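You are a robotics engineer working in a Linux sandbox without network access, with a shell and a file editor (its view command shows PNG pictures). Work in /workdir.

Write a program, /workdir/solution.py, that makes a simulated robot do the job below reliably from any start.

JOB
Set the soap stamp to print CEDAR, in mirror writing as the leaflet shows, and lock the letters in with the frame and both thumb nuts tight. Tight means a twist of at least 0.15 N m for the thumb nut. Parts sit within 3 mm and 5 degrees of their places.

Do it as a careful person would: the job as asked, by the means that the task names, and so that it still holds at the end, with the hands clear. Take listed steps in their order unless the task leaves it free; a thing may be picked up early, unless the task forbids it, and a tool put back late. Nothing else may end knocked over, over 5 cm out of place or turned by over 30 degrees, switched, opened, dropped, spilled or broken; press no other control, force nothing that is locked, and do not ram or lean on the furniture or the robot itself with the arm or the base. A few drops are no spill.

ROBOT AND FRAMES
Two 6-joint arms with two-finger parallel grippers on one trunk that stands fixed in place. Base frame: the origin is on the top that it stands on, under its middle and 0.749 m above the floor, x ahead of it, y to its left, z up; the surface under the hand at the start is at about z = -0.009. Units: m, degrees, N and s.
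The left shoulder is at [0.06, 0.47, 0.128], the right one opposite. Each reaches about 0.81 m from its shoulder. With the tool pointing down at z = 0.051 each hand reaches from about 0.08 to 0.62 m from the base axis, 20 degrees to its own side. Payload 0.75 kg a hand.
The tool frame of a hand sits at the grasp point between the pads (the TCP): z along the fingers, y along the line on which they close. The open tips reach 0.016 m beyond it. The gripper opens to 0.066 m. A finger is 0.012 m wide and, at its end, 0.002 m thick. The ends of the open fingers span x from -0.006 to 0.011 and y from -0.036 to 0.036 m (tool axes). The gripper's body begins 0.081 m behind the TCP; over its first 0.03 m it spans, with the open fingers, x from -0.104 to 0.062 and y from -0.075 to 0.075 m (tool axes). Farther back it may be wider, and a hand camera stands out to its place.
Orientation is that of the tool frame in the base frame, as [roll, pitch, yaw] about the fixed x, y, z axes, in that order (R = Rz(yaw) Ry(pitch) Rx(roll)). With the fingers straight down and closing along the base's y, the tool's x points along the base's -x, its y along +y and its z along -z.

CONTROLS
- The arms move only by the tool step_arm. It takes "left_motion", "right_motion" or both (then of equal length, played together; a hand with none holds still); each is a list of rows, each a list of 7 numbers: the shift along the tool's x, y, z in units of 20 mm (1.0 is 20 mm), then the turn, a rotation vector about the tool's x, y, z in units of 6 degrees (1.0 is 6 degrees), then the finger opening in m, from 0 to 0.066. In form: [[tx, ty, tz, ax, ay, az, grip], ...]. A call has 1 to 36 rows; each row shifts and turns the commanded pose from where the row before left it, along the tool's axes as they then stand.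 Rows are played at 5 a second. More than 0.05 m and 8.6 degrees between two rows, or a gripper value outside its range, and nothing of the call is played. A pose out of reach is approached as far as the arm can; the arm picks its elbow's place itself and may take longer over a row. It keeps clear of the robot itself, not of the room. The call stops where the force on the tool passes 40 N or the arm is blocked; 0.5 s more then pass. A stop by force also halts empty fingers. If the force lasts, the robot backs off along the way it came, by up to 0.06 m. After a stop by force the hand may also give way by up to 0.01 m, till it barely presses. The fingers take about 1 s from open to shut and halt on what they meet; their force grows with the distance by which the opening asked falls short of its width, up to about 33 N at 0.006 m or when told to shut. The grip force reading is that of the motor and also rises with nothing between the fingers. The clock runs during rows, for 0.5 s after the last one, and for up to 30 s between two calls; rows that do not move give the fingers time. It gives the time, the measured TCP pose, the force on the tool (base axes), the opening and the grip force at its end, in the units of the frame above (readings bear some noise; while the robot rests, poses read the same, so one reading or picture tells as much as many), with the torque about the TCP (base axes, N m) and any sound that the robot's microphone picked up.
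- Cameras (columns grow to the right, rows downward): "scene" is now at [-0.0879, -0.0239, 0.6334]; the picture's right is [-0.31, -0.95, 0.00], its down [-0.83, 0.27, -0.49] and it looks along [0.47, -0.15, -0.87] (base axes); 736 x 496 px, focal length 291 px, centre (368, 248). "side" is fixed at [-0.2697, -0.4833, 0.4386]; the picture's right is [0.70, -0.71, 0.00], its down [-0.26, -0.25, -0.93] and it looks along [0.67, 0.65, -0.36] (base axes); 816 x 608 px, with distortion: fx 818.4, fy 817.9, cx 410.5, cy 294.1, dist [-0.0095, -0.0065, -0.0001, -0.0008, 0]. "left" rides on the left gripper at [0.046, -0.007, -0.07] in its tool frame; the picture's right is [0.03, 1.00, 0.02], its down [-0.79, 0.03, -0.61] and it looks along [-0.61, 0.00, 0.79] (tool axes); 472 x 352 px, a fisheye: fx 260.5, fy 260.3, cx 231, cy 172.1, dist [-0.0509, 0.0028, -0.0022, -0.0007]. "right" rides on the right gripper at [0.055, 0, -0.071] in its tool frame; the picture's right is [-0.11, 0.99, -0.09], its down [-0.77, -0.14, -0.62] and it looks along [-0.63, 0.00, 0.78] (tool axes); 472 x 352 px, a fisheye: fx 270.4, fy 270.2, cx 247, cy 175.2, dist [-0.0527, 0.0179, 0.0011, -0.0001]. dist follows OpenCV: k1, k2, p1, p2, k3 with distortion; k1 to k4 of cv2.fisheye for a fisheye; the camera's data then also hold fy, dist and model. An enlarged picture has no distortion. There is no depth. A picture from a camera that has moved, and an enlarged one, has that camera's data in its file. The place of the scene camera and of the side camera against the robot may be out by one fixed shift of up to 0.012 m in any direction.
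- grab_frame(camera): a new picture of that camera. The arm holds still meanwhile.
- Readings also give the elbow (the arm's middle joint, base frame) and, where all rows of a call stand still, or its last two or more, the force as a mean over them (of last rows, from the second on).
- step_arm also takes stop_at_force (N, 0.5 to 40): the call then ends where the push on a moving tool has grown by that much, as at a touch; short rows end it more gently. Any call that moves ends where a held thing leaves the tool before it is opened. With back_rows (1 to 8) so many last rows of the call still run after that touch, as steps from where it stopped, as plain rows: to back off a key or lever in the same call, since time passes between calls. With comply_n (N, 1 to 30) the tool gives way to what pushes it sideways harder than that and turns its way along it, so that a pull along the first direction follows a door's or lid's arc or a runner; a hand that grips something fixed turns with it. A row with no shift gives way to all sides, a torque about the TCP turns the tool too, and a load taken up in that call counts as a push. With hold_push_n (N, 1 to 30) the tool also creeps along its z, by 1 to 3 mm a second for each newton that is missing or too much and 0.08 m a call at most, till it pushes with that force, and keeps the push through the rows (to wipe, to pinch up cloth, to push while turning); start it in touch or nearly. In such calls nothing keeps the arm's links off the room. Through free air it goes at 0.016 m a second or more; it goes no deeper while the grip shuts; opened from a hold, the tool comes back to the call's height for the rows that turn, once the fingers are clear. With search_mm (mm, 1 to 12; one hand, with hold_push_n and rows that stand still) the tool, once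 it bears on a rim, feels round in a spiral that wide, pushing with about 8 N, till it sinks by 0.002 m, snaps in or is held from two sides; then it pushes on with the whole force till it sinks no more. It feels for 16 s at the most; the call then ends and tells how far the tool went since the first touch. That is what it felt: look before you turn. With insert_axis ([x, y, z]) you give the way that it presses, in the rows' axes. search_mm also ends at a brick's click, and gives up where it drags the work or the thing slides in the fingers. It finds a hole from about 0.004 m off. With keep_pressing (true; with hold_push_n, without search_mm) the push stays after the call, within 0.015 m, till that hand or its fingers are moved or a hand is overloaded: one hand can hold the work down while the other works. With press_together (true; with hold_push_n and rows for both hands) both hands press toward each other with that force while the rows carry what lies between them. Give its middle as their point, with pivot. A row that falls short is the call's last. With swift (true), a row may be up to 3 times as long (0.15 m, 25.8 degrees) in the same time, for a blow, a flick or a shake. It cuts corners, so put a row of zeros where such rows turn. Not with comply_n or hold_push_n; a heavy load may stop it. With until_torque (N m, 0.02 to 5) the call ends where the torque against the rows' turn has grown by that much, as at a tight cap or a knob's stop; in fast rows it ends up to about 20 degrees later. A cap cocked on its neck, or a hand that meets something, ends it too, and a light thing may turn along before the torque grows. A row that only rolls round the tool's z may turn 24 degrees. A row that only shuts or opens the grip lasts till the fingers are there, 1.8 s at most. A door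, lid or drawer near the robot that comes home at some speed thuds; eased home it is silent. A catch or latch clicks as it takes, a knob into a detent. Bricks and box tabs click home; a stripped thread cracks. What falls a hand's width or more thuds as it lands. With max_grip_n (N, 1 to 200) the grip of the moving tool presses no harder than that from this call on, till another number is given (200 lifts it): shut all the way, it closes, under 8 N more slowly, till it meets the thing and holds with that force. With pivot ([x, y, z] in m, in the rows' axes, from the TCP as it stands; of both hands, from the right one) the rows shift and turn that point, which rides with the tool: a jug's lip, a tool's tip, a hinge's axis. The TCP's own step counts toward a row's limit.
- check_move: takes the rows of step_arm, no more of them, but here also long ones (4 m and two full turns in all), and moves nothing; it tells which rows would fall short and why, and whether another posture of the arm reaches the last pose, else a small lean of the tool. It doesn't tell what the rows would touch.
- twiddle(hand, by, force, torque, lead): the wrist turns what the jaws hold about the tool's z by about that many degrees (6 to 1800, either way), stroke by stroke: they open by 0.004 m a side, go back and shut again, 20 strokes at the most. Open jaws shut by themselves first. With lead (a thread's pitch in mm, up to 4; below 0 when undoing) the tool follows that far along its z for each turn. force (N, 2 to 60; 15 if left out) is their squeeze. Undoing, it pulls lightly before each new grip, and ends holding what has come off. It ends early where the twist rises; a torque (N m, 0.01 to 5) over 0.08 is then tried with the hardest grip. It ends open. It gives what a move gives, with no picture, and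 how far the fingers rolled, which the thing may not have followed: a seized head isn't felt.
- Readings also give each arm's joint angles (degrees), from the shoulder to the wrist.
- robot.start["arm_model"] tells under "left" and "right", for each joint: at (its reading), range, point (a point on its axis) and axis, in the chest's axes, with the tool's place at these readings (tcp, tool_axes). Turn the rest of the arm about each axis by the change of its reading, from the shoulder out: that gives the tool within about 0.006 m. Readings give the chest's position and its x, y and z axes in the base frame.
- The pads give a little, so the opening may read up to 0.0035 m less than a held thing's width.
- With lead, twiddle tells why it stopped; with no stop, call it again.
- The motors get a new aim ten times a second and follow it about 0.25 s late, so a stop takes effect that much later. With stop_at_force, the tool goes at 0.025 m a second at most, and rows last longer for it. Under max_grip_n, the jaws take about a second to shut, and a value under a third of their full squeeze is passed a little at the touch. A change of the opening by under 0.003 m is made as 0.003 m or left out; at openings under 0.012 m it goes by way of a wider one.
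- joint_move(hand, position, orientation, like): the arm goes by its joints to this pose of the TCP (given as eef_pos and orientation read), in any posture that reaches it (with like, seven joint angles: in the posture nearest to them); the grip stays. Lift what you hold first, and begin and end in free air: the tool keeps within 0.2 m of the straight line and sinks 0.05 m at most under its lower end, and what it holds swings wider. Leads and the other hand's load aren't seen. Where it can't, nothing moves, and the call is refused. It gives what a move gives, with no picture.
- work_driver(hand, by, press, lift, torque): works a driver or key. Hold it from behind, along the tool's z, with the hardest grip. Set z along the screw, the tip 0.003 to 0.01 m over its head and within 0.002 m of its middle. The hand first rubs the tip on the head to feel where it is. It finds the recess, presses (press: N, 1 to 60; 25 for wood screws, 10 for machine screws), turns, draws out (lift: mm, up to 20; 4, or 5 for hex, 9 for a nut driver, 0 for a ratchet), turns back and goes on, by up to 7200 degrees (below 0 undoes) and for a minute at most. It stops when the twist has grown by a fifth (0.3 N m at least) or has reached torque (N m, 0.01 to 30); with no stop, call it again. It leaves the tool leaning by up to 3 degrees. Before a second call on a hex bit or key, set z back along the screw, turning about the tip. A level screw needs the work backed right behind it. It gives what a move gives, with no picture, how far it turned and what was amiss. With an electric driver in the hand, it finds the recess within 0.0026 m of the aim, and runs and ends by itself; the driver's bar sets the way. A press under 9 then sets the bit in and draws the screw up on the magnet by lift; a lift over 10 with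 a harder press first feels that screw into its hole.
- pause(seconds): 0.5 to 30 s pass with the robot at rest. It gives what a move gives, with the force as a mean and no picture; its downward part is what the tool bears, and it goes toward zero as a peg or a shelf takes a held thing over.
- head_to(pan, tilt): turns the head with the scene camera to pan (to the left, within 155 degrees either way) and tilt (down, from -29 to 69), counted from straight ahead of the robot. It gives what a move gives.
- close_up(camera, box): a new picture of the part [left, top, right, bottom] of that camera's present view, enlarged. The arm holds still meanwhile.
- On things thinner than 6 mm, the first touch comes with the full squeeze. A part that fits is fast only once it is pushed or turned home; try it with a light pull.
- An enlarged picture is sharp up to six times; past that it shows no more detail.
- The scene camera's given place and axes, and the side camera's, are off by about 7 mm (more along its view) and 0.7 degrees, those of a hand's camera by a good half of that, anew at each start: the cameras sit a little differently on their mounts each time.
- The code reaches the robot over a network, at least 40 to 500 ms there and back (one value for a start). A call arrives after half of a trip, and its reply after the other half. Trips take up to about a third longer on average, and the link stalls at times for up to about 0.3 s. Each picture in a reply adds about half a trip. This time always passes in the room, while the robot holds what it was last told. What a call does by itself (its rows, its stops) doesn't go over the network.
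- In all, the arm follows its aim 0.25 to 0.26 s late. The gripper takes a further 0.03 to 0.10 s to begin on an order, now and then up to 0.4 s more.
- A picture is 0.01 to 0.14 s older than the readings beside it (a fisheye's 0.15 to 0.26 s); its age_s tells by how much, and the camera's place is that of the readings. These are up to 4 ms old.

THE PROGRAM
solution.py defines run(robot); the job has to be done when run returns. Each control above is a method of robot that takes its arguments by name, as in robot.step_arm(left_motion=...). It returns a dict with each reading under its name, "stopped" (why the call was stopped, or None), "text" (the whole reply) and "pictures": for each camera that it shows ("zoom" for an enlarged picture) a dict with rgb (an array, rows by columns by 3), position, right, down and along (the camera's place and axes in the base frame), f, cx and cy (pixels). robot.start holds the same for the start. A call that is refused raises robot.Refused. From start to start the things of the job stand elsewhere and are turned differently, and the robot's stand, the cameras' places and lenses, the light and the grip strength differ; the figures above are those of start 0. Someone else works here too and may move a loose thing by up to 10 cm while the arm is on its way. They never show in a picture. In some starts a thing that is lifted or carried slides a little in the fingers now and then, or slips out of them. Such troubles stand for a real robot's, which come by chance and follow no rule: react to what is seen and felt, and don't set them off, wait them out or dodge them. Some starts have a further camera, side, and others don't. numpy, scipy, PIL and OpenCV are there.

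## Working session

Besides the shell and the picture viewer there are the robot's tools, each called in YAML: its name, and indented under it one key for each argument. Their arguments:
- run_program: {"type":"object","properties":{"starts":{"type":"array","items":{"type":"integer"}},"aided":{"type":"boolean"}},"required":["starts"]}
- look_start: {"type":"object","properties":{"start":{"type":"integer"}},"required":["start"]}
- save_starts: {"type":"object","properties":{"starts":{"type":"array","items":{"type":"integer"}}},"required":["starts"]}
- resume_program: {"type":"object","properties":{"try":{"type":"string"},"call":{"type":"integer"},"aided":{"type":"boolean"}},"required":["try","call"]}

Start 0 reads:
time: 0.0
left_eef_pos: [0.3768, 0.1779, 0.2159]
left_orientation: [179.4, -0.6, 179.7]
left_contact_force: [0.5, -1.0, -0.1]
left_torque: [0.01, 0.07, 0.03]
left_finger_gap: 0.0661
left_grasp_force: 0.0
left_joint angles: [42.7, 14.8, 0.0, 72.7, 0.0, 93.3, 42.3]
left_elbow: [0.1591, 0.3789, 0.4031]
right_eef_pos: [0.322, -0.1441, 0.2385]
right_orientation: [-179.3, -0.5, -179.8]
right_contact_force: [0.5, 0.1, 1.4]
right_torque: [0.0, -0.05, -0.01]
right_finger_gap: 0.0661
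right_grasp_force: 0.0
right_joint angles: [51.2, 12.4, 0.0, 71.8, 0.0, 96.6, 51.0]
right_elbow: [0.1369, -0.374, 0.4083]
chest position: [-0.0, 0.0001, 0.1281]
chest axes: [[1.0, -0.0003, 0.0], [0.0003, 1.0, 0.0], [0.0, 0.0, 1.0]]
head pan, tilt: [-18.3, 60.5]
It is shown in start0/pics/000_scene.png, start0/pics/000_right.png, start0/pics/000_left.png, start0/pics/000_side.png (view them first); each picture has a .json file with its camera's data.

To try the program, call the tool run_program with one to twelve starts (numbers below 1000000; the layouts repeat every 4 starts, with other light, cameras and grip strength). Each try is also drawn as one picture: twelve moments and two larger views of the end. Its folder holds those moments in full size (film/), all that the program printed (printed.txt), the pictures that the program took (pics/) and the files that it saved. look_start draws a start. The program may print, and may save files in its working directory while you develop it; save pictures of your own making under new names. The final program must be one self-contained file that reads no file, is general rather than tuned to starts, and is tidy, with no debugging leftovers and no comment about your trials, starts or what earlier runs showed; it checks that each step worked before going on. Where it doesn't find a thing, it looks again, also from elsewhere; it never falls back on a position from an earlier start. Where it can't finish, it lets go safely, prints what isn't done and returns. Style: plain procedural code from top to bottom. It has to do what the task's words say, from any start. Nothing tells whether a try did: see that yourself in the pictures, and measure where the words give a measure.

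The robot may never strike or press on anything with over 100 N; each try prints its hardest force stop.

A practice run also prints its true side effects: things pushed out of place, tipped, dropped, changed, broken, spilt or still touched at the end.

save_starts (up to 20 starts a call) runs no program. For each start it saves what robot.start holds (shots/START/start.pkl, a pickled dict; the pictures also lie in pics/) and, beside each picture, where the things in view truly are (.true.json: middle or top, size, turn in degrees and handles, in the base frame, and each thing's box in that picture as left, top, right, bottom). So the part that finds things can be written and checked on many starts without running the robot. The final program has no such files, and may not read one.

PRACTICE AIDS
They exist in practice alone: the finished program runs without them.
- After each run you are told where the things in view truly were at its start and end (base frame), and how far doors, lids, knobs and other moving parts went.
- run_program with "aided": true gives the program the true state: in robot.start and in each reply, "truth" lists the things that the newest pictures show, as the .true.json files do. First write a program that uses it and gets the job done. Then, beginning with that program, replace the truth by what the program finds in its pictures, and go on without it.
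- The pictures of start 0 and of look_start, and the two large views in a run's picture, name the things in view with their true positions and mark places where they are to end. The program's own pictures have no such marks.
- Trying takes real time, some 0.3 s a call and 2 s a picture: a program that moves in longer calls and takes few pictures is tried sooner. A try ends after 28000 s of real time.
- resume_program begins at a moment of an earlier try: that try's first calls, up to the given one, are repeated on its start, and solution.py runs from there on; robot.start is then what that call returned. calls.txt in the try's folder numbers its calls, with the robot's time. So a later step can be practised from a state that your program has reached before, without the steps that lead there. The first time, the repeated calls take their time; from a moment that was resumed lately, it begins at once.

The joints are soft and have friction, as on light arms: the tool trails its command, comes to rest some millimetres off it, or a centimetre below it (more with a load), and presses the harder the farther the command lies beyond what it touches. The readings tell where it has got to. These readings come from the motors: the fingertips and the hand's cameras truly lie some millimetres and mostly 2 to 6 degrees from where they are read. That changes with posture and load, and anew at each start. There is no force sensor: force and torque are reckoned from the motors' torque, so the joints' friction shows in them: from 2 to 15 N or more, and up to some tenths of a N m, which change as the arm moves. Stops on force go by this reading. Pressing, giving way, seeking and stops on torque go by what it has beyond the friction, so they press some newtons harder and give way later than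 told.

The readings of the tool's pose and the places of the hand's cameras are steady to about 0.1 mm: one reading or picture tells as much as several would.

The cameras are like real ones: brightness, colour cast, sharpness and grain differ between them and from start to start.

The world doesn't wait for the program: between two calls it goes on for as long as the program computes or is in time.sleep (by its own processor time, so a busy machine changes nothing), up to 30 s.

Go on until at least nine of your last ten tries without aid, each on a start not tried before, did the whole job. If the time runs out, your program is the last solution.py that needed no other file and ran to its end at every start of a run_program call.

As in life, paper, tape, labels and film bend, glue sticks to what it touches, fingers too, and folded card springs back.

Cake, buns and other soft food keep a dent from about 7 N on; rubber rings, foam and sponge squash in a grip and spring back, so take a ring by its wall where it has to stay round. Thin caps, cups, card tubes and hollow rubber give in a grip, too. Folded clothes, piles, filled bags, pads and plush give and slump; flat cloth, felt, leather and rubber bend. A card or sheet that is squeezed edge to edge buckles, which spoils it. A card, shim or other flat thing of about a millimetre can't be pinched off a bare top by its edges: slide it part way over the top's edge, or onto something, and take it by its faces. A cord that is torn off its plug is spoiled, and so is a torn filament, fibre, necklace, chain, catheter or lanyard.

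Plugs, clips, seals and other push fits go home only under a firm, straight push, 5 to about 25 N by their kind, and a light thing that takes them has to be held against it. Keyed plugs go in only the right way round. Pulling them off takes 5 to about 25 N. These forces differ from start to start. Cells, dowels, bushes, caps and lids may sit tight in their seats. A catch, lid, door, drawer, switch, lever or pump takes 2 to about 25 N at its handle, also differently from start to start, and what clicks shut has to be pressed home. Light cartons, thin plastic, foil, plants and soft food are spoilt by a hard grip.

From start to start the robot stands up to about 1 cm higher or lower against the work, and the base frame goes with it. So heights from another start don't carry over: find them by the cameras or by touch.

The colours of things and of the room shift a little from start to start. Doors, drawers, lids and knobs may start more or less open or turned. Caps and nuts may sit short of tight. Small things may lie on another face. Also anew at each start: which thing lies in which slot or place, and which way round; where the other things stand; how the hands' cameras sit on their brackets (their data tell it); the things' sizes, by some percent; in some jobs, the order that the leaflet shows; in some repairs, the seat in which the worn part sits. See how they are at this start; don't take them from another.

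```bash
cd /workdir; ls -laR . | head -60; cat start0/pics/*.json; nproc; free -g; python3 -c "import cv2, numpy, scipy; print(cv2.__version__, numpy.__version__, scipy.__version__)"
```

```text
.:
total 16
drwxr-xr-x  4 agent agent 4096 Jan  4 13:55 .
drwxr-xr-x 22 root  root  4096 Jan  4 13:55 ..
drwxr-xr-x  2 agent agent 4096 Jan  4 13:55 pics
drwxr-xr-x  3 agent agent 4096 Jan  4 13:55 start0

./pics:
total 8
drwxr-xr-x 2 agent agent 4096 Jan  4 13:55 .
drwxr-xr-x 4 agent agent 4096 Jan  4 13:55 ..

./start0:
total 12
drwxr-xr-x 3 agent agent 4096 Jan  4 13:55 .
drwxr-xr-x 4 agent agent 4096 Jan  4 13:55 ..
drwxr-xr-x 2 agent agent 4096 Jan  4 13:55 pics

./start0/pics:
total 1724
drwxr-xr-x 2 agent agent   4096 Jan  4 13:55 .
drwxr-xr-x 3 agent agent   4096 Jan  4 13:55 ..
-rw-r--r-- 1 agent agent    274 Jan  1  1970 000_left.json
-rw-r--r-- 1 agent agent 266309 Jan  1  1970 000_left.png
-rw-r--r-- 1 agent agent    275 Jan  1  1970 000_right.json
-rw-r--r-- 1 agent agent 235292 Jan  1  1970 000_right.png
-rw-r--r-- 1 agent agent    201 Jan  1  1970 000_scene.json
-rw-r--r-- 1 agent agent 598282 Jan  1  1970 000_scene.png
-rw-r--r-- 1 agent agent    279 Jan  1  1970 000_side.json
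-rw-r--r-- 1 agent agent 627370 Jan  1  1970 000_side.png
{"position": [0.3321, 0.1708, 0.2854], "right": [-0.0244, 0.9997, -0.0077], "down": [0.7997, 0.0241, 0.5999], "along": [0.5999, 0.0084, -0.8], "f": 260.5, "cx": 231.0, "cy": 172.1, "fy": 260.3, "dist": [-0.0509, 0.0028, -0.0022, -0.0007], "model": "fisheye", "age_s": 0.203}{"position": [0.2669, -0.1433, 0.3114], "right": [0.1054, 0.9918, 0.0723], "down": [0.777, -0.1276, 0.6164], "along": [0.6207, -0.0087, -0.784], "f": 270.4, "cx": 247.0, "cy": 175.2, "fy": 270.2, "dist": [-0.0527, 0.0179, 0.0011, -0.0001], "model": "fisheye", "age_s": 0.213}{"position": [-0.0879, -0.0239, 0.6334], "right": [-0.3141, -0.9494, 0.0], "down": [-0.8267, 0.2735, -0.4917], "along": [0.4668, -0.1544, -0.8708], "f": 290.7, "cx": 368.0, "cy": 248.0, "age_s": 0.114}{"position": [-0.2697, -0.4833, 0.4386], "right": [0.7011, -0.7131, 0.0], "down": [-0.2553, -0.251, -0.9337], "along": [0.6658, 0.6546, -0.358], "f": 818.4, "cx": 410.5, "cy": 294.1, "fy": 817.9, "dist": [-0.0095, -0.0065, -0.0001, -0.0008, 0], "model": "radial", "age_s": 0.131}2
               total        used        free      shared  buff/cache   available
Mem:               3           0           3           0           0           3
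Swap:              0           0           0
4.12.0 2.3.5 1.16.1
```

View /workdir/start0/pics/000_scene.png

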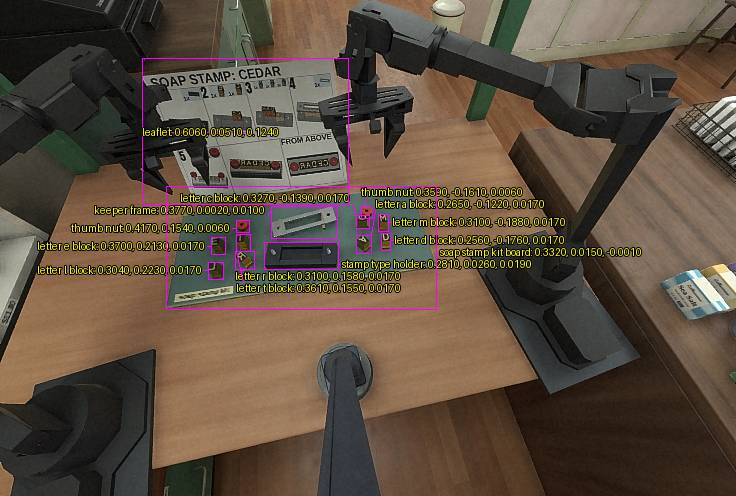

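View /workdir/start0/pics/000_right.png

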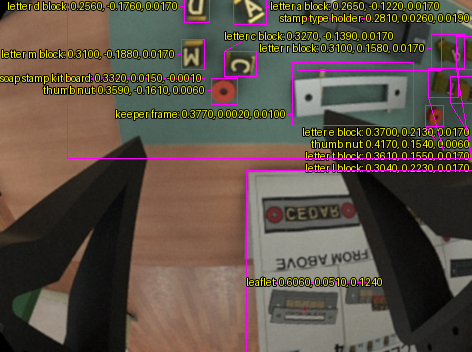

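View /workdir/start0/pics/000_left.png

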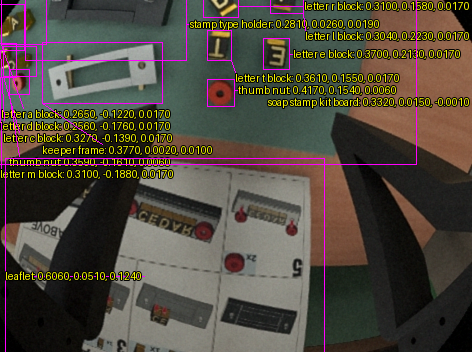

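View /workdir/start0/pics/000_side.png

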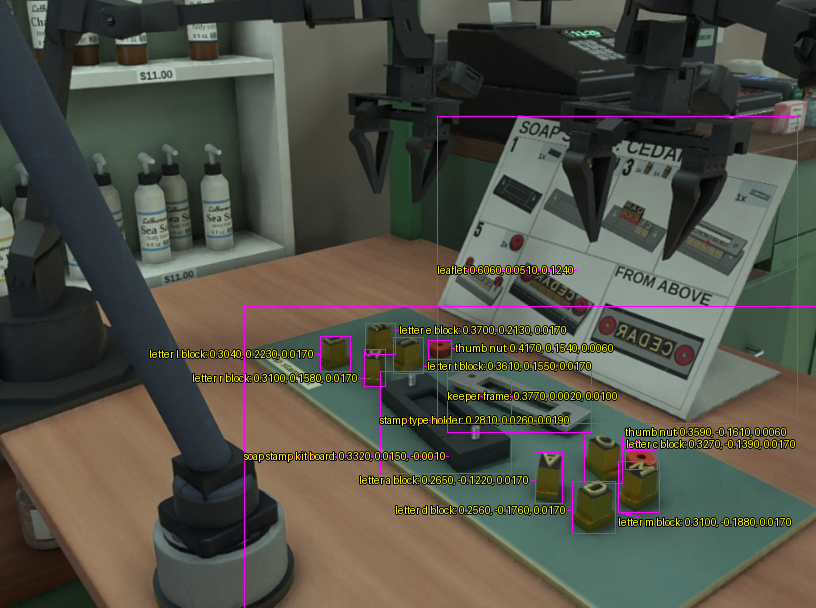

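save_starts:
  starts: [0,1,2,3,4,5,6,7,8,9,10,11,12,13,14,15,16,17,18,19]

```text
shots/0: start.pkl, pics/000_scene.true.json, pics/000_right.true.json, pics/000_left.true.json, pics/000_side.true.json
shots/1: start.pkl, pics/000_scene.true.json, pics/000_right.true.json, pics/000_left.true.json, pics/000_side.true.json
shots/2: start.pkl, pics/000_scene.true.json, pics/000_right.true.json, pics/000_left.true.json, pics/000_side.true.json
shots/3: start.pkl, pics/000_scene.true.json, pics/000_right.true.json, pics/000_left.true.json, pics/000_side.true.json
shots/4: start.pkl, pics/000_scene.true.json, pics/000_right.true.json, pics/000_left.true.json, pics/000_side.true.json
shots/5: start.pkl, pics/000_scene.true.json, pics/000_right.true.json, pics/000_left.true.json, pics/000_side.true.json
shots/6: start.pkl, pics/000_scene.true.json, pics/000_right.true.json, pics/000_left.true.json, pics/000_side.true.json
shots/7: start.pkl, pics/000_scene.true.json, pics/000_right.true.json, pics/000_left.true.json, pics/000_side.true.json
shots/8: start.pkl, pics/000_scene.true.json, pics/000_right.true.json, pics/000_left.true.json, pics/000_side.true.json
shots/9: start.pkl, pics/000_scene.true.json, pics/000_right.true.json, pics/000_left.true.json, pics/000_side.true.json
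shots/10: start.pkl, pics/000_scene.true.json, pics/000_right.true.json, pics/000_left.true.json, pics/000_side.true.json
shots/11: start.pkl, pics/000_scene.true.json, pics/000_right.true.json, pics/000_left.true.json, pics/000_side.true.json
shots/12: start.pkl, pics/000_scene.true.json, pics/000_right.true.json, pics/000_left.true.json, pics/000_side.true.json
shots/13: start.pkl, pics/000_scene.true.json, pics/000_right.true.json, pics/000_left.true.json, pics/000_side.true.json
shots/14: start.pkl, pics/000_scene.true.json, pics/000_right.true.json, pics/000_left.true.json, pics/000_side.true.json
shots/15: start.pkl, pics/000_scene.true.json, pics/000_right.true.json, pics/000_left.true.json, pics/000_side.true.json
shots/16: start.pkl, pics/000_scene.true.json, pics/000_right.true.json, pics/000_left.true.json, pics/000_side.true.json
shots/17: start.pkl, pics/000_scene.true.json, pics/000_right.true.json, pics/000_left.true.json, pics/000_side.true.json
shots/18: start.pkl, pics/000_scene.true.json, pics/000_right.true.json, pics/000_left.true.json, pics/000_side.true.json
shots/19: start.pkl, pics/000_scene.true.json, pics/000_right.true.json, pics/000_left.true.json, pics/000_side.true.json
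```

```bash
cd /workdir; ls -R shots | head -40; cat shots/0/pics/*scene.true.json
```

```text
shots:
0
1
10
11
12
13
14
15
16
17
18
19
2
3
4
5
6
7
8
9

shots/0:
pics
start.pkl

shots/0/pics:
000_left.json
000_left.png
000_left.true.json
000_right.json
000_right.png
000_right.true.json
000_scene.json
000_scene.png
000_scene.true.json
000_side.json
000_side.png
000_side.true.json

{"time_s": 0.0, "things": [{"name": "stamp type holder", "centre": [0.281, 0.026, 0.019], "size": [0.165, 0.059, 0.038], "yaw": -107.0, "tilt": 0, "foot_top_z": [-0.001, 0.038], "box": [264, 242, 338, 269]}, {"name": "letter r block", "centre": [0.31, 0.158, 0.017], "size": [0.019, 0.032, 0.035], "yaw": -57.0, "tilt": 0, "foot_top_z": [-0.001, 0.035], "box": [235, 251, 254, 269]}, {"name": "letter a block", "centre": [0.265, -0.122, 0.017], "size": [0.019, 0.032, 0.035], "yaw": 119.0, "tilt": 0, "foot_top_z": [-0.001, 0.035], "box": [356, 235, 371, 253]}, {"name": "letter d block", "centre": [0.256, -0.176, 0.017], "size": [0.019, 0.032, 0.035], "yaw": 78.0, "tilt": 0, "foot_top_z": [-0.001, 0.035], "box": [381, 233, 390, 250]}, {"name": "letter e block", "centre": [0.37, 0.213, 0.017], "size": [0.019, 0.032, 0.035], "yaw": 83.0, "tilt": 0, "foot_top_z": [-0.001, 0.035], "box": [211, 237, 225, 254]}, {"name": "letter c block", "centre": [0.327, -0.139, 0.017], "size": [0.019, 0.032, 0.035], "yaw": 162.0, "tilt": 0, "foot_top_z": [-0.001, 0.035], "box": [356, 215, 369, 228]}, {"name": "keeper frame", "centre": [0.377, 0.002, 0.01], "size": [0.161, 0.047, 0.006], "yaw": 91.0, "tilt": 0, "foot_top_z": [0.007, 0.013], "box": [271, 206, 337, 238]}, {"name": "thumb nut", "centre": [0.417, 0.154, 0.006], "size": [0.028, 0.028, 0.013], "yaw": 110.0, "tilt": 0, "foot_top_z": [-0.001, 0.012], "box": [236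, 220, 249, 232]}, {"name": "thumb nut", "centre": [0.359, -0.161, 0.006], "size": [0.028, 0.028, 0.013], "yaw": -36.0, "tilt": 0, "foot_top_z": [-0.001, 0.012], "box": [361, 207, 372, 218]}, {"name": "letter t block", "centre": [0.361, 0.155, 0.017], "size": [0.019, 0.032, 0.035], "yaw": -99.0, "tilt": 0, "foot_top_z": [-0.001, 0.035], "box": [236, 234, 250, 251]}, {"name": "letter l block", "centre": [0.304, 0.223, 0.017], "size": [0.019, 0.032, 0.035], "yaw": -98.0, "tilt": 0, "foot_top_z": [-0.001, 0.035], "box": [208, 262, 223, 279]}, {"name": "letter m block", "centre": [0.31, -0.188, 0.017], "size": [0.019, 0.032, 0.035], "yaw": -99.0, "tilt": 0, "foot_top_z": [-0.001, 0.035], "box": [378, 214, 388, 231]}, {"name": "soap stamp kit board", "centre": [0.332, 0.015, -0.001], "size": [0.619, 0.255, 0.016], "yaw": -99.0, "tilt": 0, "foot_top_z": [-0.009, 0.007], "box": [166, 186, 436, 309]}, {"name": "leaflet", "centre": [0.606, 0.051, 0.124], "size": [0.42, 0.193, 0.265], "yaw": -98.0, "tilt": 0, "foot_top_z": [-0.009, 0.256], "box": [142, 58, 348, 204]}]}
```

```bash
cd /workdir; cat > t1.py <<'E'
import pickle, json, numpy as np
s=pickle.load(open('shots/0/start.pkl','rb'))
for k,v in s.items():
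    if k=='pictures':
        for c,p in v.items(): print(c,{a:(b if a!='rgb' else b.shape) for a,b in p.items()})
    else: print(k,':',v)
for i in range(20):
    s=pickle.load(open(f'shots/{i}/start.pkl','rb'))
    print('---',i,list(s['pictures']), s['left_eef_pos'],s['right_eef_pos'], s.get('head pan, tilt'))
    for t in json.load(open(f'shots/{i}/pics/000_scene.true.json'))['things']:
        if i<8 or t['name'] in('stamp type holder','keeper frame','letter r block','thumb nut'): print('  ',t['name'],t['centre'],t['size'],t['yaw'],t['tilt'],t['foot_top_z'])
E
python3 t1.py
```

```text
stopped : None
text : time: 0.0
left_eef_pos: [0.3768, 0.1779, 0.2159]
left_orientation: [179.4, -0.6, 179.7]
left_contact_force: [0.5, -1.0, -0.1]
left_torque: [0.01, 0.07, 0.03]
left_finger_gap: 0.0661
left_grasp_force: 0.0
left_joint angles: [42.7, 14.8, 0.0, 72.7, 0.0, 93.3, 42.3]
left_elbow: [0.1591, 0.3789, 0.4031]
right_eef_pos: [0.322, -0.1441, 0.2385]
right_orientation: [-179.3, -0.5, -179.8]
right_contact_force: [0.5, 0.1, 1.4]
right_torque: [0.0, -0.05, -0.01]
right_finger_gap: 0.0661
right_grasp_force: 0.0
right_joint angles: [51.2, 12.4, 0.0, 71.8, 0.0, 96.6, 51.0]
right_elbow: [0.1369, -0.374, 0.4083]
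chest position: [-0.0, 0.0001, 0.1281]
chest axes: [[1.0, -0.0003, 0.0], [0.0003, 1.0, 0.0], [0.0, 0.0, 1.0]]
head pan, tilt: [-18.3, 60.5]
time : 0.0
left_eef_pos : [0.3768, 0.1779, 0.2159]
left_orientation : [179.4, -0.6, 179.7]
left_contact_force : [0.5, -1.0, -0.1]
left_torque : [0.01, 0.07, 0.03]
left_finger_gap : 0.0661
left_grasp_force : 0.0
left_joint angles : [42.7, 14.8, 0.0, 72.7, 0.0, 93.3, 42.3]
left_elbow : [0.1591, 0.3789, 0.4031]
right_eef_pos : [0.322, -0.1441, 0.2385]
right_orientation : [-179.3, -0.5, -179.8]
right_contact_force : [0.5, 0.1, 1.4]
right_torque : [0.0, -0.05, -0.01]
right_finger_gap : 0.0661
right_grasp_force : 0.0
right_joint angles : [51.2, 12.4, 0.0, 71.8, 0.0, 96.6, 51.0]
right_elbow : [0.1369, -0.374, 0.4083]
chest position : [-0.0, 0.0001, 0.1281]
chest axes : [[1.0, -0.0003, 0.0], [0.0003, 1.0, 0.0], [0.0, 0.0, 1.0]]
head pan, tilt : [-18.3, 60.5]
scene {'position': array([-0.0879, -0.0239,  0.6334]), 'right': array([-0.3141, -0.9494,  0.    ]), 'down': array([-0.8267,  0.2735, -0.4917]), 'along': array([ 0.4668, -0.1544, -0.8708]), 'f': 290.7, 'cx': 368.0, 'cy': 248.0, 'age_s': 0.114, 'rgb': (496, 736, 3)}
right {'position': array([ 0.2669, -0.1433,  0.3114]), 'right': array([0.1054, 0.9918, 0.0723]), 'down': array([ 0.777 , -0.1276,  0.6164]), 'along': array([ 0.6207, -0.0087, -0.784 ]), 'f': 270.4, 'cx': 247.0, 'cy': 175.2, 'fy': 270.2, 'dist': array([-0.0527,  0.0179,  0.0011, -0.0001]), 'model': 'fisheye', 'age_s': 0.213, 'rgb': (352, 472, 3)}
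left {'position': array([0.3321, 0.1708, 0.2854]), 'right': array([-0.0244,  0.9997, -0.0077]), 'down': array([0.7997, 0.0241, 0.5999]), 'along': array([ 0.5999,  0.0084, -0.8   ]), 'f': 260.5, 'cx': 231.0, 'cy': 172.1, 'fy': 260.3, 'dist': array([-0.0509,  0.0028, -0.0022, -0.0007]), 'model': 'fisheye', 'age_s': 0.203, 'rgb': (352, 472, 3)}
side {'position': array([-0.2697, -0.4833,  0.4386]), 'right': array([ 0.7011, -0.7131,  0.    ]), 'down': array([-0.2553, -0.251 , -0.9337]), 'along': array([ 0.6658,  0.6546, -0.358 ]), 'f': 818.4, 'cx': 410.5, 'cy': 294.1, 'fy': 817.9, 'dist': array([-0.0095, -0.0065, -0.0001, -0.0008,  0.    ]), 'model': 'radial', 'age_s': 0.131, 'rgb': (608, 816, 3)}
arm_model : {'left': {'at': [42.66, 14.8, 0.0, 72.74, -0.03, 93.34, 42.31], 'range': [[-175.0, 175.0], [-104.0, 70.0], [0.0, 0.0], [2.0, 178.0], [-175.0, 175.0], [-105.0, 126.0], [-175.0, 175.0]], 'point': [[0.06, 0.47, -0.048], [0.06, 0.47, 0.0], [0.06, 0.47, 0.0], [0.1587, 0.379, 0.2749], [0.3056, 0.2436, 0.2834], [0.3791, 0.1759, 0.2877], [0.378, 0.1771, 0.183]], 'axis': [[0.0, 0.0, -1.0], [0.6776, 0.7354, 0.0], [0.0, 0.0, 0.0], [0.6776, 0.7354, 0.0], [-0.7347, 0.677, -0.0429], [0.6776, 0.7354, 0.0005], [0.011, -0.0109, 0.9999]], 'slides': [False, False, False, False, False, False, False], 'tcp': [0.377, 0.1781, 0.088], 'tool_axes': [[-0.9999, 0.0052, 0.0103], [0.0053, 0.9999, 0.0108], [-0.0102, 0.0109, -0.9999]]}, 'right': {'at': [51.22, 12.41, 0.0, 71.84, -0.02, 96.6, 51.0], 'range': [[-175.0, 175.0], [-104.0, 70.0], [0.0, 0.0], [2.0, 178.0], [-175.0, 175.0], [-105.0, 126.0], [-175.0, 175.0]], 'point': [[0.06, -0.47, -0.048], [0.06, -0.47, 0.0], [0.06, -0.47, 0.0], [0.1368, -0.3744, 0.2802], [0.2615, -0.2193, 0.3003], [0.3238, -0.1417, 0.3103], [0.3228, -0.1429, 0.2055]], 'axis':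 [[0.0, 0.0, 1.0], [-0.7796, 0.6263, 0.0], [0.0, 0.0, 0.0], [-0.7796, 0.6263, 0.0], [0.6232, 0.7756, 0.1002], [-0.7795, 0.6264, -0.0004], [-0.009, -0.0118, -0.9999]], 'slides': [False, False, False, False, False, False, False], 'tcp': [0.322, -0.1441, 0.1105], 'tool_axes': [[-1.0, -0.003, 0.0082], [-0.0031, 0.9999, -0.0118], [-0.0082, -0.0118, -0.9999]]}}
--- 0 ['scene', 'right', 'left', 'side'] [0.3768, 0.1779, 0.2159] [0.322, -0.1441, 0.2385] [-18.3, 60.5]
   stamp type holder [0.281, 0.026, 0.019] [0.165, 0.059, 0.038] -107.0 0 [-0.001, 0.038]
   letter r block [0.31, 0.158, 0.017] [0.019, 0.032, 0.035] -57.0 0 [-0.001, 0.035]
   letter a block [0.265, -0.122, 0.017] [0.019, 0.032, 0.035] 119.0 0 [-0.001, 0.035]
   letter d block [0.256, -0.176, 0.017] [0.019, 0.032, 0.035] 78.0 0 [-0.001, 0.035]
   letter e block [0.37, 0.213, 0.017] [0.019, 0.032, 0.035] 83.0 0 [-0.001, 0.035]
   letter c block [0.327, -0.139, 0.017] [0.019, 0.032, 0.035] 162.0 0 [-0.001, 0.035]
   keeper frame [0.377, 0.002, 0.01] [0.161, 0.047, 0.006] 91.0 0 [0.007, 0.013]
   thumb nut [0.417, 0.154, 0.006] [0.028, 0.028, 0.013] 110.0 0 [-0.001, 0.012]
   thumb nut [0.359, -0.161, 0.006] [0.028, 0.028, 0.013] -36.0 0 [-0.001, 0.012]
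   letter t block [0.361, 0.155, 0.017] [0.019, 0.032, 0.035] -99.0 0 [-0.001, 0.035]
   letter l block [0.304, 0.223, 0.017] [0.019, 0.032, 0.035] -98.0 0 [-0.001, 0.035]
   letter m block [0.31, -0.188, 0.017] [0.019, 0.032, 0.035] -99.0 0 [-0.001, 0.035]
   soap stamp kit board [0.332, 0.015, -0.001] [0.619, 0.255, 0.016] -99.0 0 [-0.009, 0.007]
   leaflet [0.606, 0.051, 0.124] [0.42, 0.193, 0.265] -98.0 0 [-0.009, 0.256]
--- 1 ['scene', 'right', 'left', 'side'] [0.2841, 0.2112, 0.3177] [0.2889, -0.0093, 0.2176] [14.6, 46.7]
   stamp type holder [0.253, 0.128, 0.021] [0.144, 0.052, 0.033] -98.0 0 [0.004, 0.037]
   letter r block [0.272, -0.016, 0.019] [0.016, 0.028, 0.031] 74.0 0 [0.004, 0.035]
   letter a block [0.244, 0.229, 0.019] [0.016, 0.028, 0.031] 59.0 0 [0.004, 0.035]
   letter d block [0.306, 0.287, 0.019] [0.016, 0.028, 0.031] 2.0 0 [0.004, 0.035]
   letter e block [0.267, -0.052, 0.019] [0.016, 0.028, 0.031] -21.0 0 [0.004, 0.035]
   letter c block [0.348, 0.012, 0.019] [0.016, 0.028, 0.031] -168.0 0 [0.004, 0.035]
   keeper frame [0.357, 0.129, 0.014] [0.141, 0.041, 0.006] 89.0 0 [0.012, 0.017]
   thumb nut [0.353, 0.283, 0.009] [0.024, 0.024, 0.011] -70.0 0 [0.004, 0.015]
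   thumb nut [0.408, 0.011, 0.009] [0.024, 0.024, 0.011] -127.0 0 [0.004, 0.015]
   letter m block [0.344, -0.05, 0.019] [0.016, 0.028, 0.031] -83.0 0 [0.004, 0.035]
   soap stamp kit board [0.314, 0.124, 0.003] [0.539, 0.276, 0.016] -83.0 0 [-0.005, 0.012]
   letter t block [0.308, 0.249, 0.019] [0.016, 0.028, 0.031] -83.0 0 [0.004, 0.035]
   letter l block [0.23, 0.292, 0.019] [0.016, 0.028, 0.031] -83.0 0 [0.004, 0.035]
   leaflet [0.597, 0.15, 0.128] [0.42, 0.193, 0.265] -89.0 0 [-0.005, 0.261]
--- 2 ['scene', 'right', 'left', 'side'] [0.3448, 0.3726, 0.2528] [0.2883, -0.0133, 0.2174] [15.5, 57.2]
   stamp type holder [0.228, 0.082, 0.021] [0.165, 0.059, 0.038] -78.0 0 [0.002, 0.04]
   letter r block [0.25, -0.029, 0.02] [0.019, 0.032, 0.036] -24.0 0 [0.002, 0.038]
   letter a block [0.213, 0.232, 0.02] [0.019, 0.032, 0.036] -156.0 0 [0.002, 0.038]
   letter d block [0.24, -0.075, 0.02] [0.019, 0.032, 0.036] 151.0 0 [0.002, 0.038]
   letter e block [0.287, 0.282, 0.02] [0.019, 0.032, 0.036] -45.0 0 [0.002, 0.038]
   letter c block [0.316, -0.037, 0.02] [0.019, 0.032, 0.036] -34.0 0 [0.002, 0.038]
   keeper frame [0.335, 0.1, 0.013] [0.161, 0.047, 0.006] -92.0 0 [0.01, 0.016]
   thumb nut [0.347, 0.241, 0.009] [0.028, 0.028, 0.013] 154.0 0 [0.002, 0.015]
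   thumb nut [0.385, -0.041, 0.009] [0.028, 0.028, 0.013] -154.0 0 [0.002, 0.015]
   letter m block [0.311, -0.095, 0.02] [0.019, 0.032, 0.036] -84.0 0 [0.002, 0.038]
   soap stamp kit board [0.283, 0.093, 0.002] [0.581, 0.273, 0.016] -84.0 0 [-0.006, 0.01]
   letter t block [0.277, 0.228, 0.02] [0.019, 0.032, 0.036] -84.0 0 [0.002, 0.038]
   letter l block [0.201, 0.276, 0.02] [0.019, 0.032, 0.036] -84.0 0 [0.002, 0.038]
   leaflet [0.541, 0.176, 0.127] [0.42, 0.193, 0.265] -85.0 0 [-0.006, 0.259]
--- 3 ['scene', 'right', 'left', 'side'] [0.3412, 0.087, 0.2483] [0.2936, -0.1956, 0.2924] [15.7, 46.3]
   stamp type holder [0.302, -0.005, 0.018] [0.165, 0.059, 0.038] -99.0 0 [-0.001, 0.037]
   letter r block [0.324, 0.126, 0.017] [0.019, 0.032, 0.035] -129.0 0 [-0.001, 0.034]
   letter a block [0.277, -0.18, 0.017] [0.019, 0.032, 0.035] -142.0 0 [-0.001, 0.034]
   letter d block [0.36, -0.132, 0.017] [0.019, 0.032, 0.035] -109.0 0 [-0.001, 0.034]
   letter e block [0.287, -0.117, 0.017] [0.019, 0.032, 0.035] 3.0 0 [-0.001, 0.034]
   letter c block [0.392, 0.173, 0.017] [0.019, 0.032, 0.035] -168.0 0 [-0.001, 0.034]
   keeper frame [0.4, -0.003, 0.01] [0.161, 0.047, 0.006] 80.0 0 [0.006, 0.013]
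   thumb nut [0.432, 0.14, 0.005] [0.027, 0.027, 0.013] 129.0 0 [-0.001, 0.012]
   thumb nut [0.4, -0.16, 0.005] [0.027, 0.027, 0.013] 11.0 0 [-0.001, 0.012]
   letter t block [0.375, 0.132, 0.017] [0.019, 0.032, 0.035] -96.0 0 [-0.001, 0.034]
   letter l block [0.315, 0.193, 0.017] [0.019, 0.032, 0.035] -96.0 0 [-0.001, 0.034]
   soap stamp kit board [0.354, 0.001, -0.002] [0.572, 0.25, 0.016] -96.0 0 [-0.009, 0.006]
   letter m block [0.342, -0.186, 0.017] [0.019, 0.032, 0.035] -96.0 0 [-0.001, 0.034]
   leaflet [0.614, -0.002, 0.123] [0.42, 0.193, 0.265] -93.0 0 [-0.009, 0.256]
--- 4 ['scene', 'right', 'left', 'side'] [0.3175, 0.1551, 0.2703] [0.3164, -0.156, 0.2532] [-9.4, 62.8]
   stamp type holder [0.281, 0.026, 0.019] [0.165, 0.059, 0.038] -107.0 0 [-0.001, 0.038]
   letter r block [0.31, 0.158, 0.017] [0.019, 0.032, 0.035] -57.0 0 [-0.001, 0.035]
   letter a block [0.265, -0.122, 0.017] [0.019, 0.032, 0.035] 119.0 0 [-0.001, 0.035]
   letter d block [0.256, -0.176, 0.017] [0.019, 0.032, 0.035] 78.0 0 [-0.001, 0.035]
   letter e block [0.37, 0.213, 0.017] [0.019, 0.032, 0.035] 83.0 0 [-0.001, 0.035]
   letter c block [0.327, -0.139, 0.017] [0.019, 0.032, 0.035] 162.0 0 [-0.001, 0.035]
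   keeper frame [0.377, 0.002, 0.01] [0.161, 0.047, 0.006] 91.0 0 [0.007, 0.013]
   thumb nut [0.417, 0.154, 0.006] [0.028, 0.028, 0.013] 110.0 0 [-0.001, 0.012]
   thumb nut [0.359, -0.161, 0.006] [0.028, 0.028, 0.013] -36.0 0 [-0.001, 0.012]
   letter m block [0.31, -0.188, 0.017] [0.019, 0.032, 0.035] -99.0 0 [-0.001, 0.035]
   letter t block [0.361, 0.155, 0.017] [0.019, 0.032, 0.035] -99.0 0 [-0.001, 0.035]
   letter l block [0.304, 0.223, 0.017] [0.019, 0.032, 0.035] -98.0 0 [-0.001, 0.035]
   soap stamp kit board [0.332, 0.015, -0.001] [0.619, 0.255, 0.016] -99.0 0 [-0.009, 0.007]
   leaflet [0.606, 0.051, 0.124] [0.42, 0.193, 0.265] -98.0 0 [-0.009, 0.256]
--- 5 ['scene', 'right', 'left', 'side'] [0.3852, 0.3847, 0.2596] [0.3471, -0.0623, 0.2177] [2.3, 58.8]
   stamp type holder [0.253, 0.128, 0.021] [0.144, 0.052, 0.033] -98.0 0 [0.004, 0.037]
   letter r block [0.272, -0.016, 0.019] [0.016, 0.028, 0.031] 74.0 0 [0.004, 0.035]
   letter a block [0.244, 0.229, 0.019] [0.016, 0.028, 0.031] 59.0 0 [0.004, 0.035]
   letter d block [0.306, 0.287, 0.019] [0.016, 0.028, 0.031] 2.0 0 [0.004, 0.035]
   letter e block [0.267, -0.052, 0.019] [0.016, 0.028, 0.031] -21.0 0 [0.004, 0.035]
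   letter c block [0.348, 0.012, 0.019] [0.016, 0.028, 0.031] -168.0 0 [0.004, 0.035]
   keeper frame [0.357, 0.129, 0.014] [0.141, 0.041, 0.006] 89.0 0 [0.012, 0.017]
   thumb nut [0.353, 0.283, 0.009] [0.024, 0.024, 0.011] -70.0 0 [0.004, 0.015]
   thumb nut [0.408, 0.012, 0.009] [0.024, 0.024, 0.011] -127.0 0 [0.004, 0.015]
   letter m block [0.344, -0.05, 0.019] [0.016, 0.028, 0.031] -83.0 0 [0.004, 0.035]
   soap stamp kit board [0.314, 0.124, 0.003] [0.539, 0.276, 0.016] -83.0 0 [-0.005, 0.012]
   letter t block [0.307, 0.25, 0.019] [0.016, 0.028, 0.031] -83.0 0 [0.004, 0.035]
   letter l block [0.23, 0.292, 0.019] [0.016, 0.028, 0.031] -83.0 0 [0.004, 0.035]
   leaflet [0.597, 0.15, 0.128] [0.42, 0.193, 0.265] -89.0 0 [-0.005, 0.261]
--- 6 ['scene', 'right', 'left', 'side'] [0.3367, 0.3167, 0.253] [0.3947, -0.4697, 0.203] [11.3, 66.4]
   stamp type holder [0.228, 0.082, 0.021] [0.165, 0.059, 0.038] -78.0 0 [0.002, 0.04]
   letter r block [0.25, -0.029, 0.02] [0.019, 0.032, 0.036] -24.0 0 [0.002, 0.038]
   letter a block [0.213, 0.232, 0.02] [0.019, 0.032, 0.036] -156.0 0 [0.002, 0.038]
   letter d block [0.24, -0.075, 0.02] [0.019, 0.032, 0.036] 151.0 0 [0.002, 0.038]
   letter e block [0.287, 0.282, 0.02] [0.019, 0.032, 0.036] -45.0 0 [0.002, 0.038]
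   letter c block [0.316, -0.037, 0.02] [0.019, 0.032, 0.036] -34.0 0 [0.002, 0.038]
   keeper frame [0.335, 0.1, 0.013] [0.161, 0.047, 0.006] -92.0 0 [0.01, 0.016]
   thumb nut [0.347, 0.241, 0.009] [0.028, 0.028, 0.013] 154.0 0 [0.002, 0.015]
   thumb nut [0.385, -0.041, 0.009] [0.028, 0.028, 0.013] -154.0 0 [0.002, 0.015]
   letter t block [0.277, 0.228, 0.02] [0.019, 0.032, 0.036] -84.0 0 [0.002, 0.038]
   letter l block [0.201, 0.276, 0.02] [0.019, 0.032, 0.036] -84.0 0 [0.002, 0.038]
   leaflet [0.541, 0.176, 0.127] [0.42, 0.193, 0.265] -85.0 0 [-0.006, 0.259]
   soap stamp kit board [0.283, 0.093, 0.002] [0.581, 0.273, 0.016] -84.0 0 [-0.006, 0.01]
   letter m block [0.311, -0.095, 0.02] [0.019, 0.032, 0.036] -84.0 0 [0.002, 0.038]
--- 7 ['scene', 'right', 'left', 'side'] [0.3509, 0.0287, 0.2139] [0.3552, -0.2164, 0.2146] [-5.8, 53.6]
   stamp type holder [0.302, -0.005, 0.018] [0.165, 0.059, 0.038] -99.0 0 [-0.001, 0.037]
   letter r block [0.324, 0.126, 0.017] [0.019, 0.032, 0.035] -129.0 0 [-0.001, 0.034]
   letter a block [0.277, -0.18, 0.017] [0.019, 0.032, 0.035] -142.0 0 [-0.001, 0.034]
   letter d block [0.36, -0.132, 0.017] [0.019, 0.032, 0.035] -109.0 0 [-0.001, 0.034]
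   letter e block [0.287, -0.117, 0.017] [0.019, 0.032, 0.035] 3.0 0 [-0.001, 0.034]
   letter c block [0.392, 0.173, 0.017] [0.019, 0.032, 0.035] -168.0 0 [-0.001, 0.034]
   keeper frame [0.4, -0.003, 0.01] [0.161, 0.047, 0.006] 80.0 0 [0.006, 0.013]
   thumb nut [0.432, 0.14, 0.005] [0.027, 0.027, 0.013] 129.0 0 [-0.001, 0.012]
   thumb nut [0.4, -0.16, 0.005] [0.027, 0.027, 0.013] 11.0 0 [-0.001, 0.012]
   letter m block [0.342, -0.186, 0.017] [0.019, 0.032, 0.035] -96.0 0 [-0.001, 0.034]
   letter t block [0.375, 0.132, 0.017] [0.019, 0.032, 0.035] -96.0 0 [-0.001, 0.034]
   soap stamp kit board [0.354, 0.001, -0.002] [0.572, 0.25, 0.016] -96.0 0 [-0.009, 0.006]
   letter l block [0.315, 0.193, 0.017] [0.019, 0.032, 0.035] -96.0 0 [-0.001, 0.034]
   leaflet [0.614, -0.002, 0.123] [0.42, 0.193, 0.265] -93.0 0 [-0.009, 0.256]
--- 8 ['scene', 'right', 'left', 'side'] [0.3251, 0.1367, 0.2664] [0.3332, -0.1146, 0.2156] [9.2, 67.7]
   stamp type holder [0.281, 0.026, 0.019] [0.165, 0.059, 0.038] -107.0 0 [-0.001, 0.038]
   letter r block [0.31, 0.158, 0.017] [0.019, 0.032, 0.035] -57.0 0 [-0.001, 0.035]
   keeper frame [0.377, 0.002, 0.01] [0.161, 0.047, 0.006] 91.0 0 [0.007, 0.013]
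   thumb nut [0.417, 0.154, 0.006] [0.028, 0.028, 0.013] 110.0 0 [-0.001, 0.012]
   thumb nut [0.359, -0.161, 0.006] [0.028, 0.028, 0.013] -36.0 0 [-0.001, 0.012]
--- 9 ['scene', 'right', 'left', 'side'] [0.2945, 0.2972, 0.3486] [0.2888, -0.0076, 0.2176] [7.2, 55.5]
   stamp type holder [0.253, 0.128, 0.021] [0.144, 0.052, 0.033] -98.0 0 [0.004, 0.037]
   letter r block [0.272, -0.016, 0.019] [0.016, 0.028, 0.031] 74.0 0 [0.004, 0.035]
   keeper frame [0.357, 0.129, 0.014] [0.141, 0.041, 0.006] 89.0 0 [0.012, 0.017]
   thumb nut [0.353, 0.283, 0.009] [0.024, 0.024, 0.011] -70.0 0 [0.004, 0.015]
   thumb nut [0.408, 0.011, 0.009] [0.024, 0.024, 0.011] -127.0 0 [0.004, 0.015]
--- 10 ['scene', 'right', 'left', 'side'] [0.2974, 0.3802, 0.253] [0.3949, -0.4696, 0.2031] [14.9, 55.6]
   stamp type holder [0.228, 0.082, 0.021] [0.165, 0.059, 0.038] -78.0 0 [0.002, 0.04]
   letter r block [0.25, -0.029, 0.02] [0.019, 0.032, 0.036] -24.0 0 [0.002, 0.038]
   keeper frame [0.335, 0.1, 0.013] [0.161, 0.047, 0.006] -92.0 0 [0.01, 0.016]
   thumb nut [0.347, 0.241, 0.009] [0.028, 0.028, 0.013] 154.0 0 [0.002, 0.015]
   thumb nut [0.385, -0.041, 0.009] [0.028, 0.028, 0.013] -154.0 0 [0.002, 0.015]
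--- 11 ['scene', 'right', 'left', 'side'] [0.3514, 0.0245, 0.2082] [0.3156, -0.273, 0.2876] [-10.0, 66.8]
   stamp type holder [0.302, -0.005, 0.018] [0.165, 0.059, 0.038] -99.0 0 [-0.001, 0.037]
   letter r block [0.324, 0.126, 0.017] [0.019, 0.032, 0.035] -129.0 0 [-0.001, 0.034]
   keeper frame [0.4, -0.003, 0.01] [0.161, 0.047, 0.006] 80.0 0 [0.006, 0.013]
   thumb nut [0.432, 0.14, 0.005] [0.027, 0.027, 0.013] 129.0 0 [-0.001, 0.012]
   thumb nut [0.4, -0.16, 0.005] [0.027, 0.027, 0.013] 11.0 0 [-0.001, 0.012]
--- 12 ['scene', 'right', 'left', 'side'] [0.276, 0.0838, 0.2767] [0.3268, -0.1325, 0.216] [-18.1, 59.8]
   stamp type holder [0.281, 0.026, 0.019] [0.165, 0.059, 0.038] -107.0 0 [-0.001, 0.038]
   letter r block [0.31, 0.158, 0.017] [0.019, 0.032, 0.035] -57.0 0 [-0.001, 0.035]
   keeper frame [0.377, 0.002, 0.01] [0.161, 0.047, 0.006] 91.0 0 [0.007, 0.013]
   thumb nut [0.417, 0.154, 0.006] [0.028, 0.028, 0.013] 110.0 0 [-0.001, 0.012]
   thumb nut [0.359, -0.161, 0.006] [0.028, 0.028, 0.013] -36.0 0 [-0.001, 0.012]
--- 13 ['scene', 'right', 'left', 'side'] [0.2712, 0.2279, 0.3292] [0.3492, -0.0514, 0.2172] [11.1, 57.7]
   stamp type holder [0.253, 0.128, 0.021] [0.144, 0.052, 0.033] -98.0 0 [0.004, 0.037]
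   letter r block [0.272, -0.016, 0.019] [0.016, 0.028, 0.031] 74.0 0 [0.004, 0.035]
   keeper frame [0.357, 0.129, 0.014] [0.141, 0.041, 0.006] 89.0 0 [0.012, 0.017]
   thumb nut [0.353, 0.283, 0.009] [0.024, 0.024, 0.011] -70.0 0 [0.004, 0.015]
   thumb nut [0.408, 0.011, 0.009] [0.024, 0.024, 0.011] -127.0 0 [0.004, 0.015]
--- 14 ['scene', 'right', 'left', 'side'] [0.3879, 0.3785, 0.2894] [0.2882, -0.0163, 0.2174] [-2.8, 52.8]
   stamp type holder [0.228, 0.082, 0.021] [0.165, 0.059, 0.038] -78.0 0 [0.002, 0.04]
   letter r block [0.25, -0.029, 0.02] [0.019, 0.032, 0.036] -24.0 0 [0.002, 0.038]
   keeper frame [0.335, 0.1, 0.013] [0.161, 0.047, 0.006] -92.0 0 [0.01, 0.016]
   thumb nut [0.347, 0.241, 0.009] [0.028, 0.028, 0.013] 154.0 0 [0.002, 0.015]
   thumb nut [0.385, -0.041, 0.009] [0.028, 0.028, 0.013] -154.0 0 [0.002, 0.015]
--- 15 ['scene', 'right', 'left', 'side'] [0.3413, 0.0857, 0.2144] [0.2971, -0.1895, 0.2573] [21.4, 60.8]
   stamp type holder [0.302, -0.005, 0.018] [0.165, 0.059, 0.038] -99.0 0 [-0.001, 0.037]
   letter r block [0.324, 0.126, 0.017] [0.019, 0.032, 0.035] -129.0 0 [-0.001, 0.034]
   keeper frame [0.4, -0.003, 0.01] [0.161, 0.047, 0.006] 80.0 0 [0.006, 0.013]
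   thumb nut [0.432, 0.14, 0.005] [0.027, 0.027, 0.013] 129.0 0 [-0.001, 0.012]
   thumb nut [0.4, -0.16, 0.005] [0.027, 0.027, 0.013] 11.0 0 [-0.001, 0.012]
--- 16 ['scene', 'right', 'left', 'side'] [0.3216, 0.1455, 0.2618] [0.3139, -0.1616, 0.2164] [-9.0, 63.9]
   stamp type holder [0.281, 0.026, 0.019] [0.165, 0.059, 0.038] -107.0 0 [-0.001, 0.038]
   letter r block [0.31, 0.158, 0.017] [0.019, 0.032, 0.035] -57.0 0 [-0.001, 0.035]
   keeper frame [0.377, 0.002, 0.01] [0.161, 0.047, 0.006] 91.0 0 [0.007, 0.013]
   thumb nut [0.417, 0.154, 0.006] [0.028, 0.028, 0.013] 110.0 0 [-0.001, 0.012]
   thumb nut [0.359, -0.161, 0.006] [0.028, 0.028, 0.013] -36.0 0 [-0.001, 0.012]
--- 17 ['scene', 'right', 'left', 'side'] [0.3185, 0.3322, 0.2803] [0.2889, -0.0024, 0.2177] [-1.9, 68.1]
   stamp type holder [0.253, 0.128, 0.021] [0.144, 0.052, 0.033] -98.0 0 [0.004, 0.037]
   letter r block [0.272, -0.016, 0.019] [0.016, 0.028, 0.031] 74.0 0 [0.004, 0.035]
   keeper frame [0.357, 0.129, 0.014] [0.141, 0.041, 0.006] 89.0 0 [0.012, 0.017]
   thumb nut [0.353, 0.283, 0.009] [0.024, 0.024, 0.011] -70.0 0 [0.004, 0.015]
   thumb nut [0.408, 0.011, 0.009] [0.024, 0.024, 0.011] -127.0 0 [0.004, 0.015]
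--- 18 ['scene', 'right', 'left', 'side'] [0.299, 0.293, 0.3192] [0.3948, -0.4696, 0.203] [12.3, 57.8]
   stamp type holder [0.228, 0.082, 0.021] [0.165, 0.059, 0.038] -78.0 0 [0.002, 0.04]
   letter r block [0.25, -0.029, 0.02] [0.019, 0.032, 0.036] -24.0 0 [0.002, 0.038]
   keeper frame [0.335, 0.1, 0.013] [0.161, 0.047, 0.006] -92.0 0 [0.01, 0.016]
   thumb nut [0.347, 0.241, 0.009] [0.028, 0.028, 0.013] 154.0 0 [0.002, 0.015]
   thumb nut [0.385, -0.041, 0.009] [0.028, 0.028, 0.013] -154.0 0 [0.002, 0.015]
--- 19 ['scene', 'right', 'left', 'side'] [0.3498, 0.0408, 0.2138] [0.2973, -0.1892, 0.2627] [-6.4, 57.3]
   stamp type holder [0.302, -0.005, 0.018] [0.165, 0.059, 0.038] -99.0 0 [-0.001, 0.037]
   letter r block [0.324, 0.126, 0.017] [0.019, 0.032, 0.035] -129.0 0 [-0.001, 0.034]
   keeper frame [0.4, -0.003, 0.01] [0.161, 0.047, 0.006] 80.0 0 [0.006, 0.013]
   thumb nut [0.432, 0.14, 0.005] [0.027, 0.027, 0.013] 129.0 0 [-0.001, 0.012]
   thumb nut [0.4, -0.16, 0.005] [0.027, 0.027, 0.013] 11.0 0 [-0.001, 0.012]
```

```bash
cd /workdir; cat > solution.py <<'E'
import numpy as np, pickle
from scipy.spatial.transform import Rotation as Rot

def pose(r, h):
    return np.array(r[h+'_eef_pos']), Rot.from_euler('xyz', r[h+'_orientation'], degrees=True).as_matrix()

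def proj(c, P):
    d = np.array(P) - c['position']
    return np.array([c['cx'] + c['f']*d@c['right']/(d@c['along']), c['cy'] + c['f']*d@c['down']/(d@c['along'])])

def run(robot):
    s = robot.start
    print(s.keys())
    print(s['truth'])
    T = s['truth']
    if isinstance(T, dict): T = T['things']
    log = []
    r = robot.joint_move(hand='left', position=[0.25, 0.45, 0.25], orientation=[180, 0, 180]); print(r['text'])
    r = robot.joint_move(hand='right', position=[0.25, -0.45, 0.25], orientation=[180, 0, 180]); print(r['text'])
    r = robot.head_to(pan=0, tilt=55); print(r['text'], list(r['pictures']))
    r = robot.grab_frame(camera='scene'); print(r['text']); log.append(r)
    cs = {'scene': r['pictures']['scene'], 'side': s['pictures']['side']}
    for cam in ['scene', 'side']:
        for t in T:
            if t['name'] in ('leaflet', 'stamp type holder', 'keeper frame', 'letter r block', 'letter c block'):
                u, v = proj(cs[cam], t['centre'])
                w, h = (61, 41) if cam == 'scene' else (80, 60)
                if t['name'] == 'leaflet': w, h = w*2.2, h*2.2
                r = robot.close_up(camera=cam, box=[int(u-w), int(v-h), int(u+w), int(v+h)])
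                print(t['name'], r['text'], {k: (v if k != 'rgb' else v.shape) for k, v in r['pictures']['zoom'].items()})
    r = robot.step_arm(left_motion=[[0,0,0,0,0,0,0.03]]*3); print(r['text'], list(r['pictures']))
    r = robot.close_up(camera='left', box=[100, 50, 360, 250]); print({k: (v if k != 'rgb' else v.shape) for k, v in r['pictures']['zoom'].items()})
E
```

```text
(no output)
```

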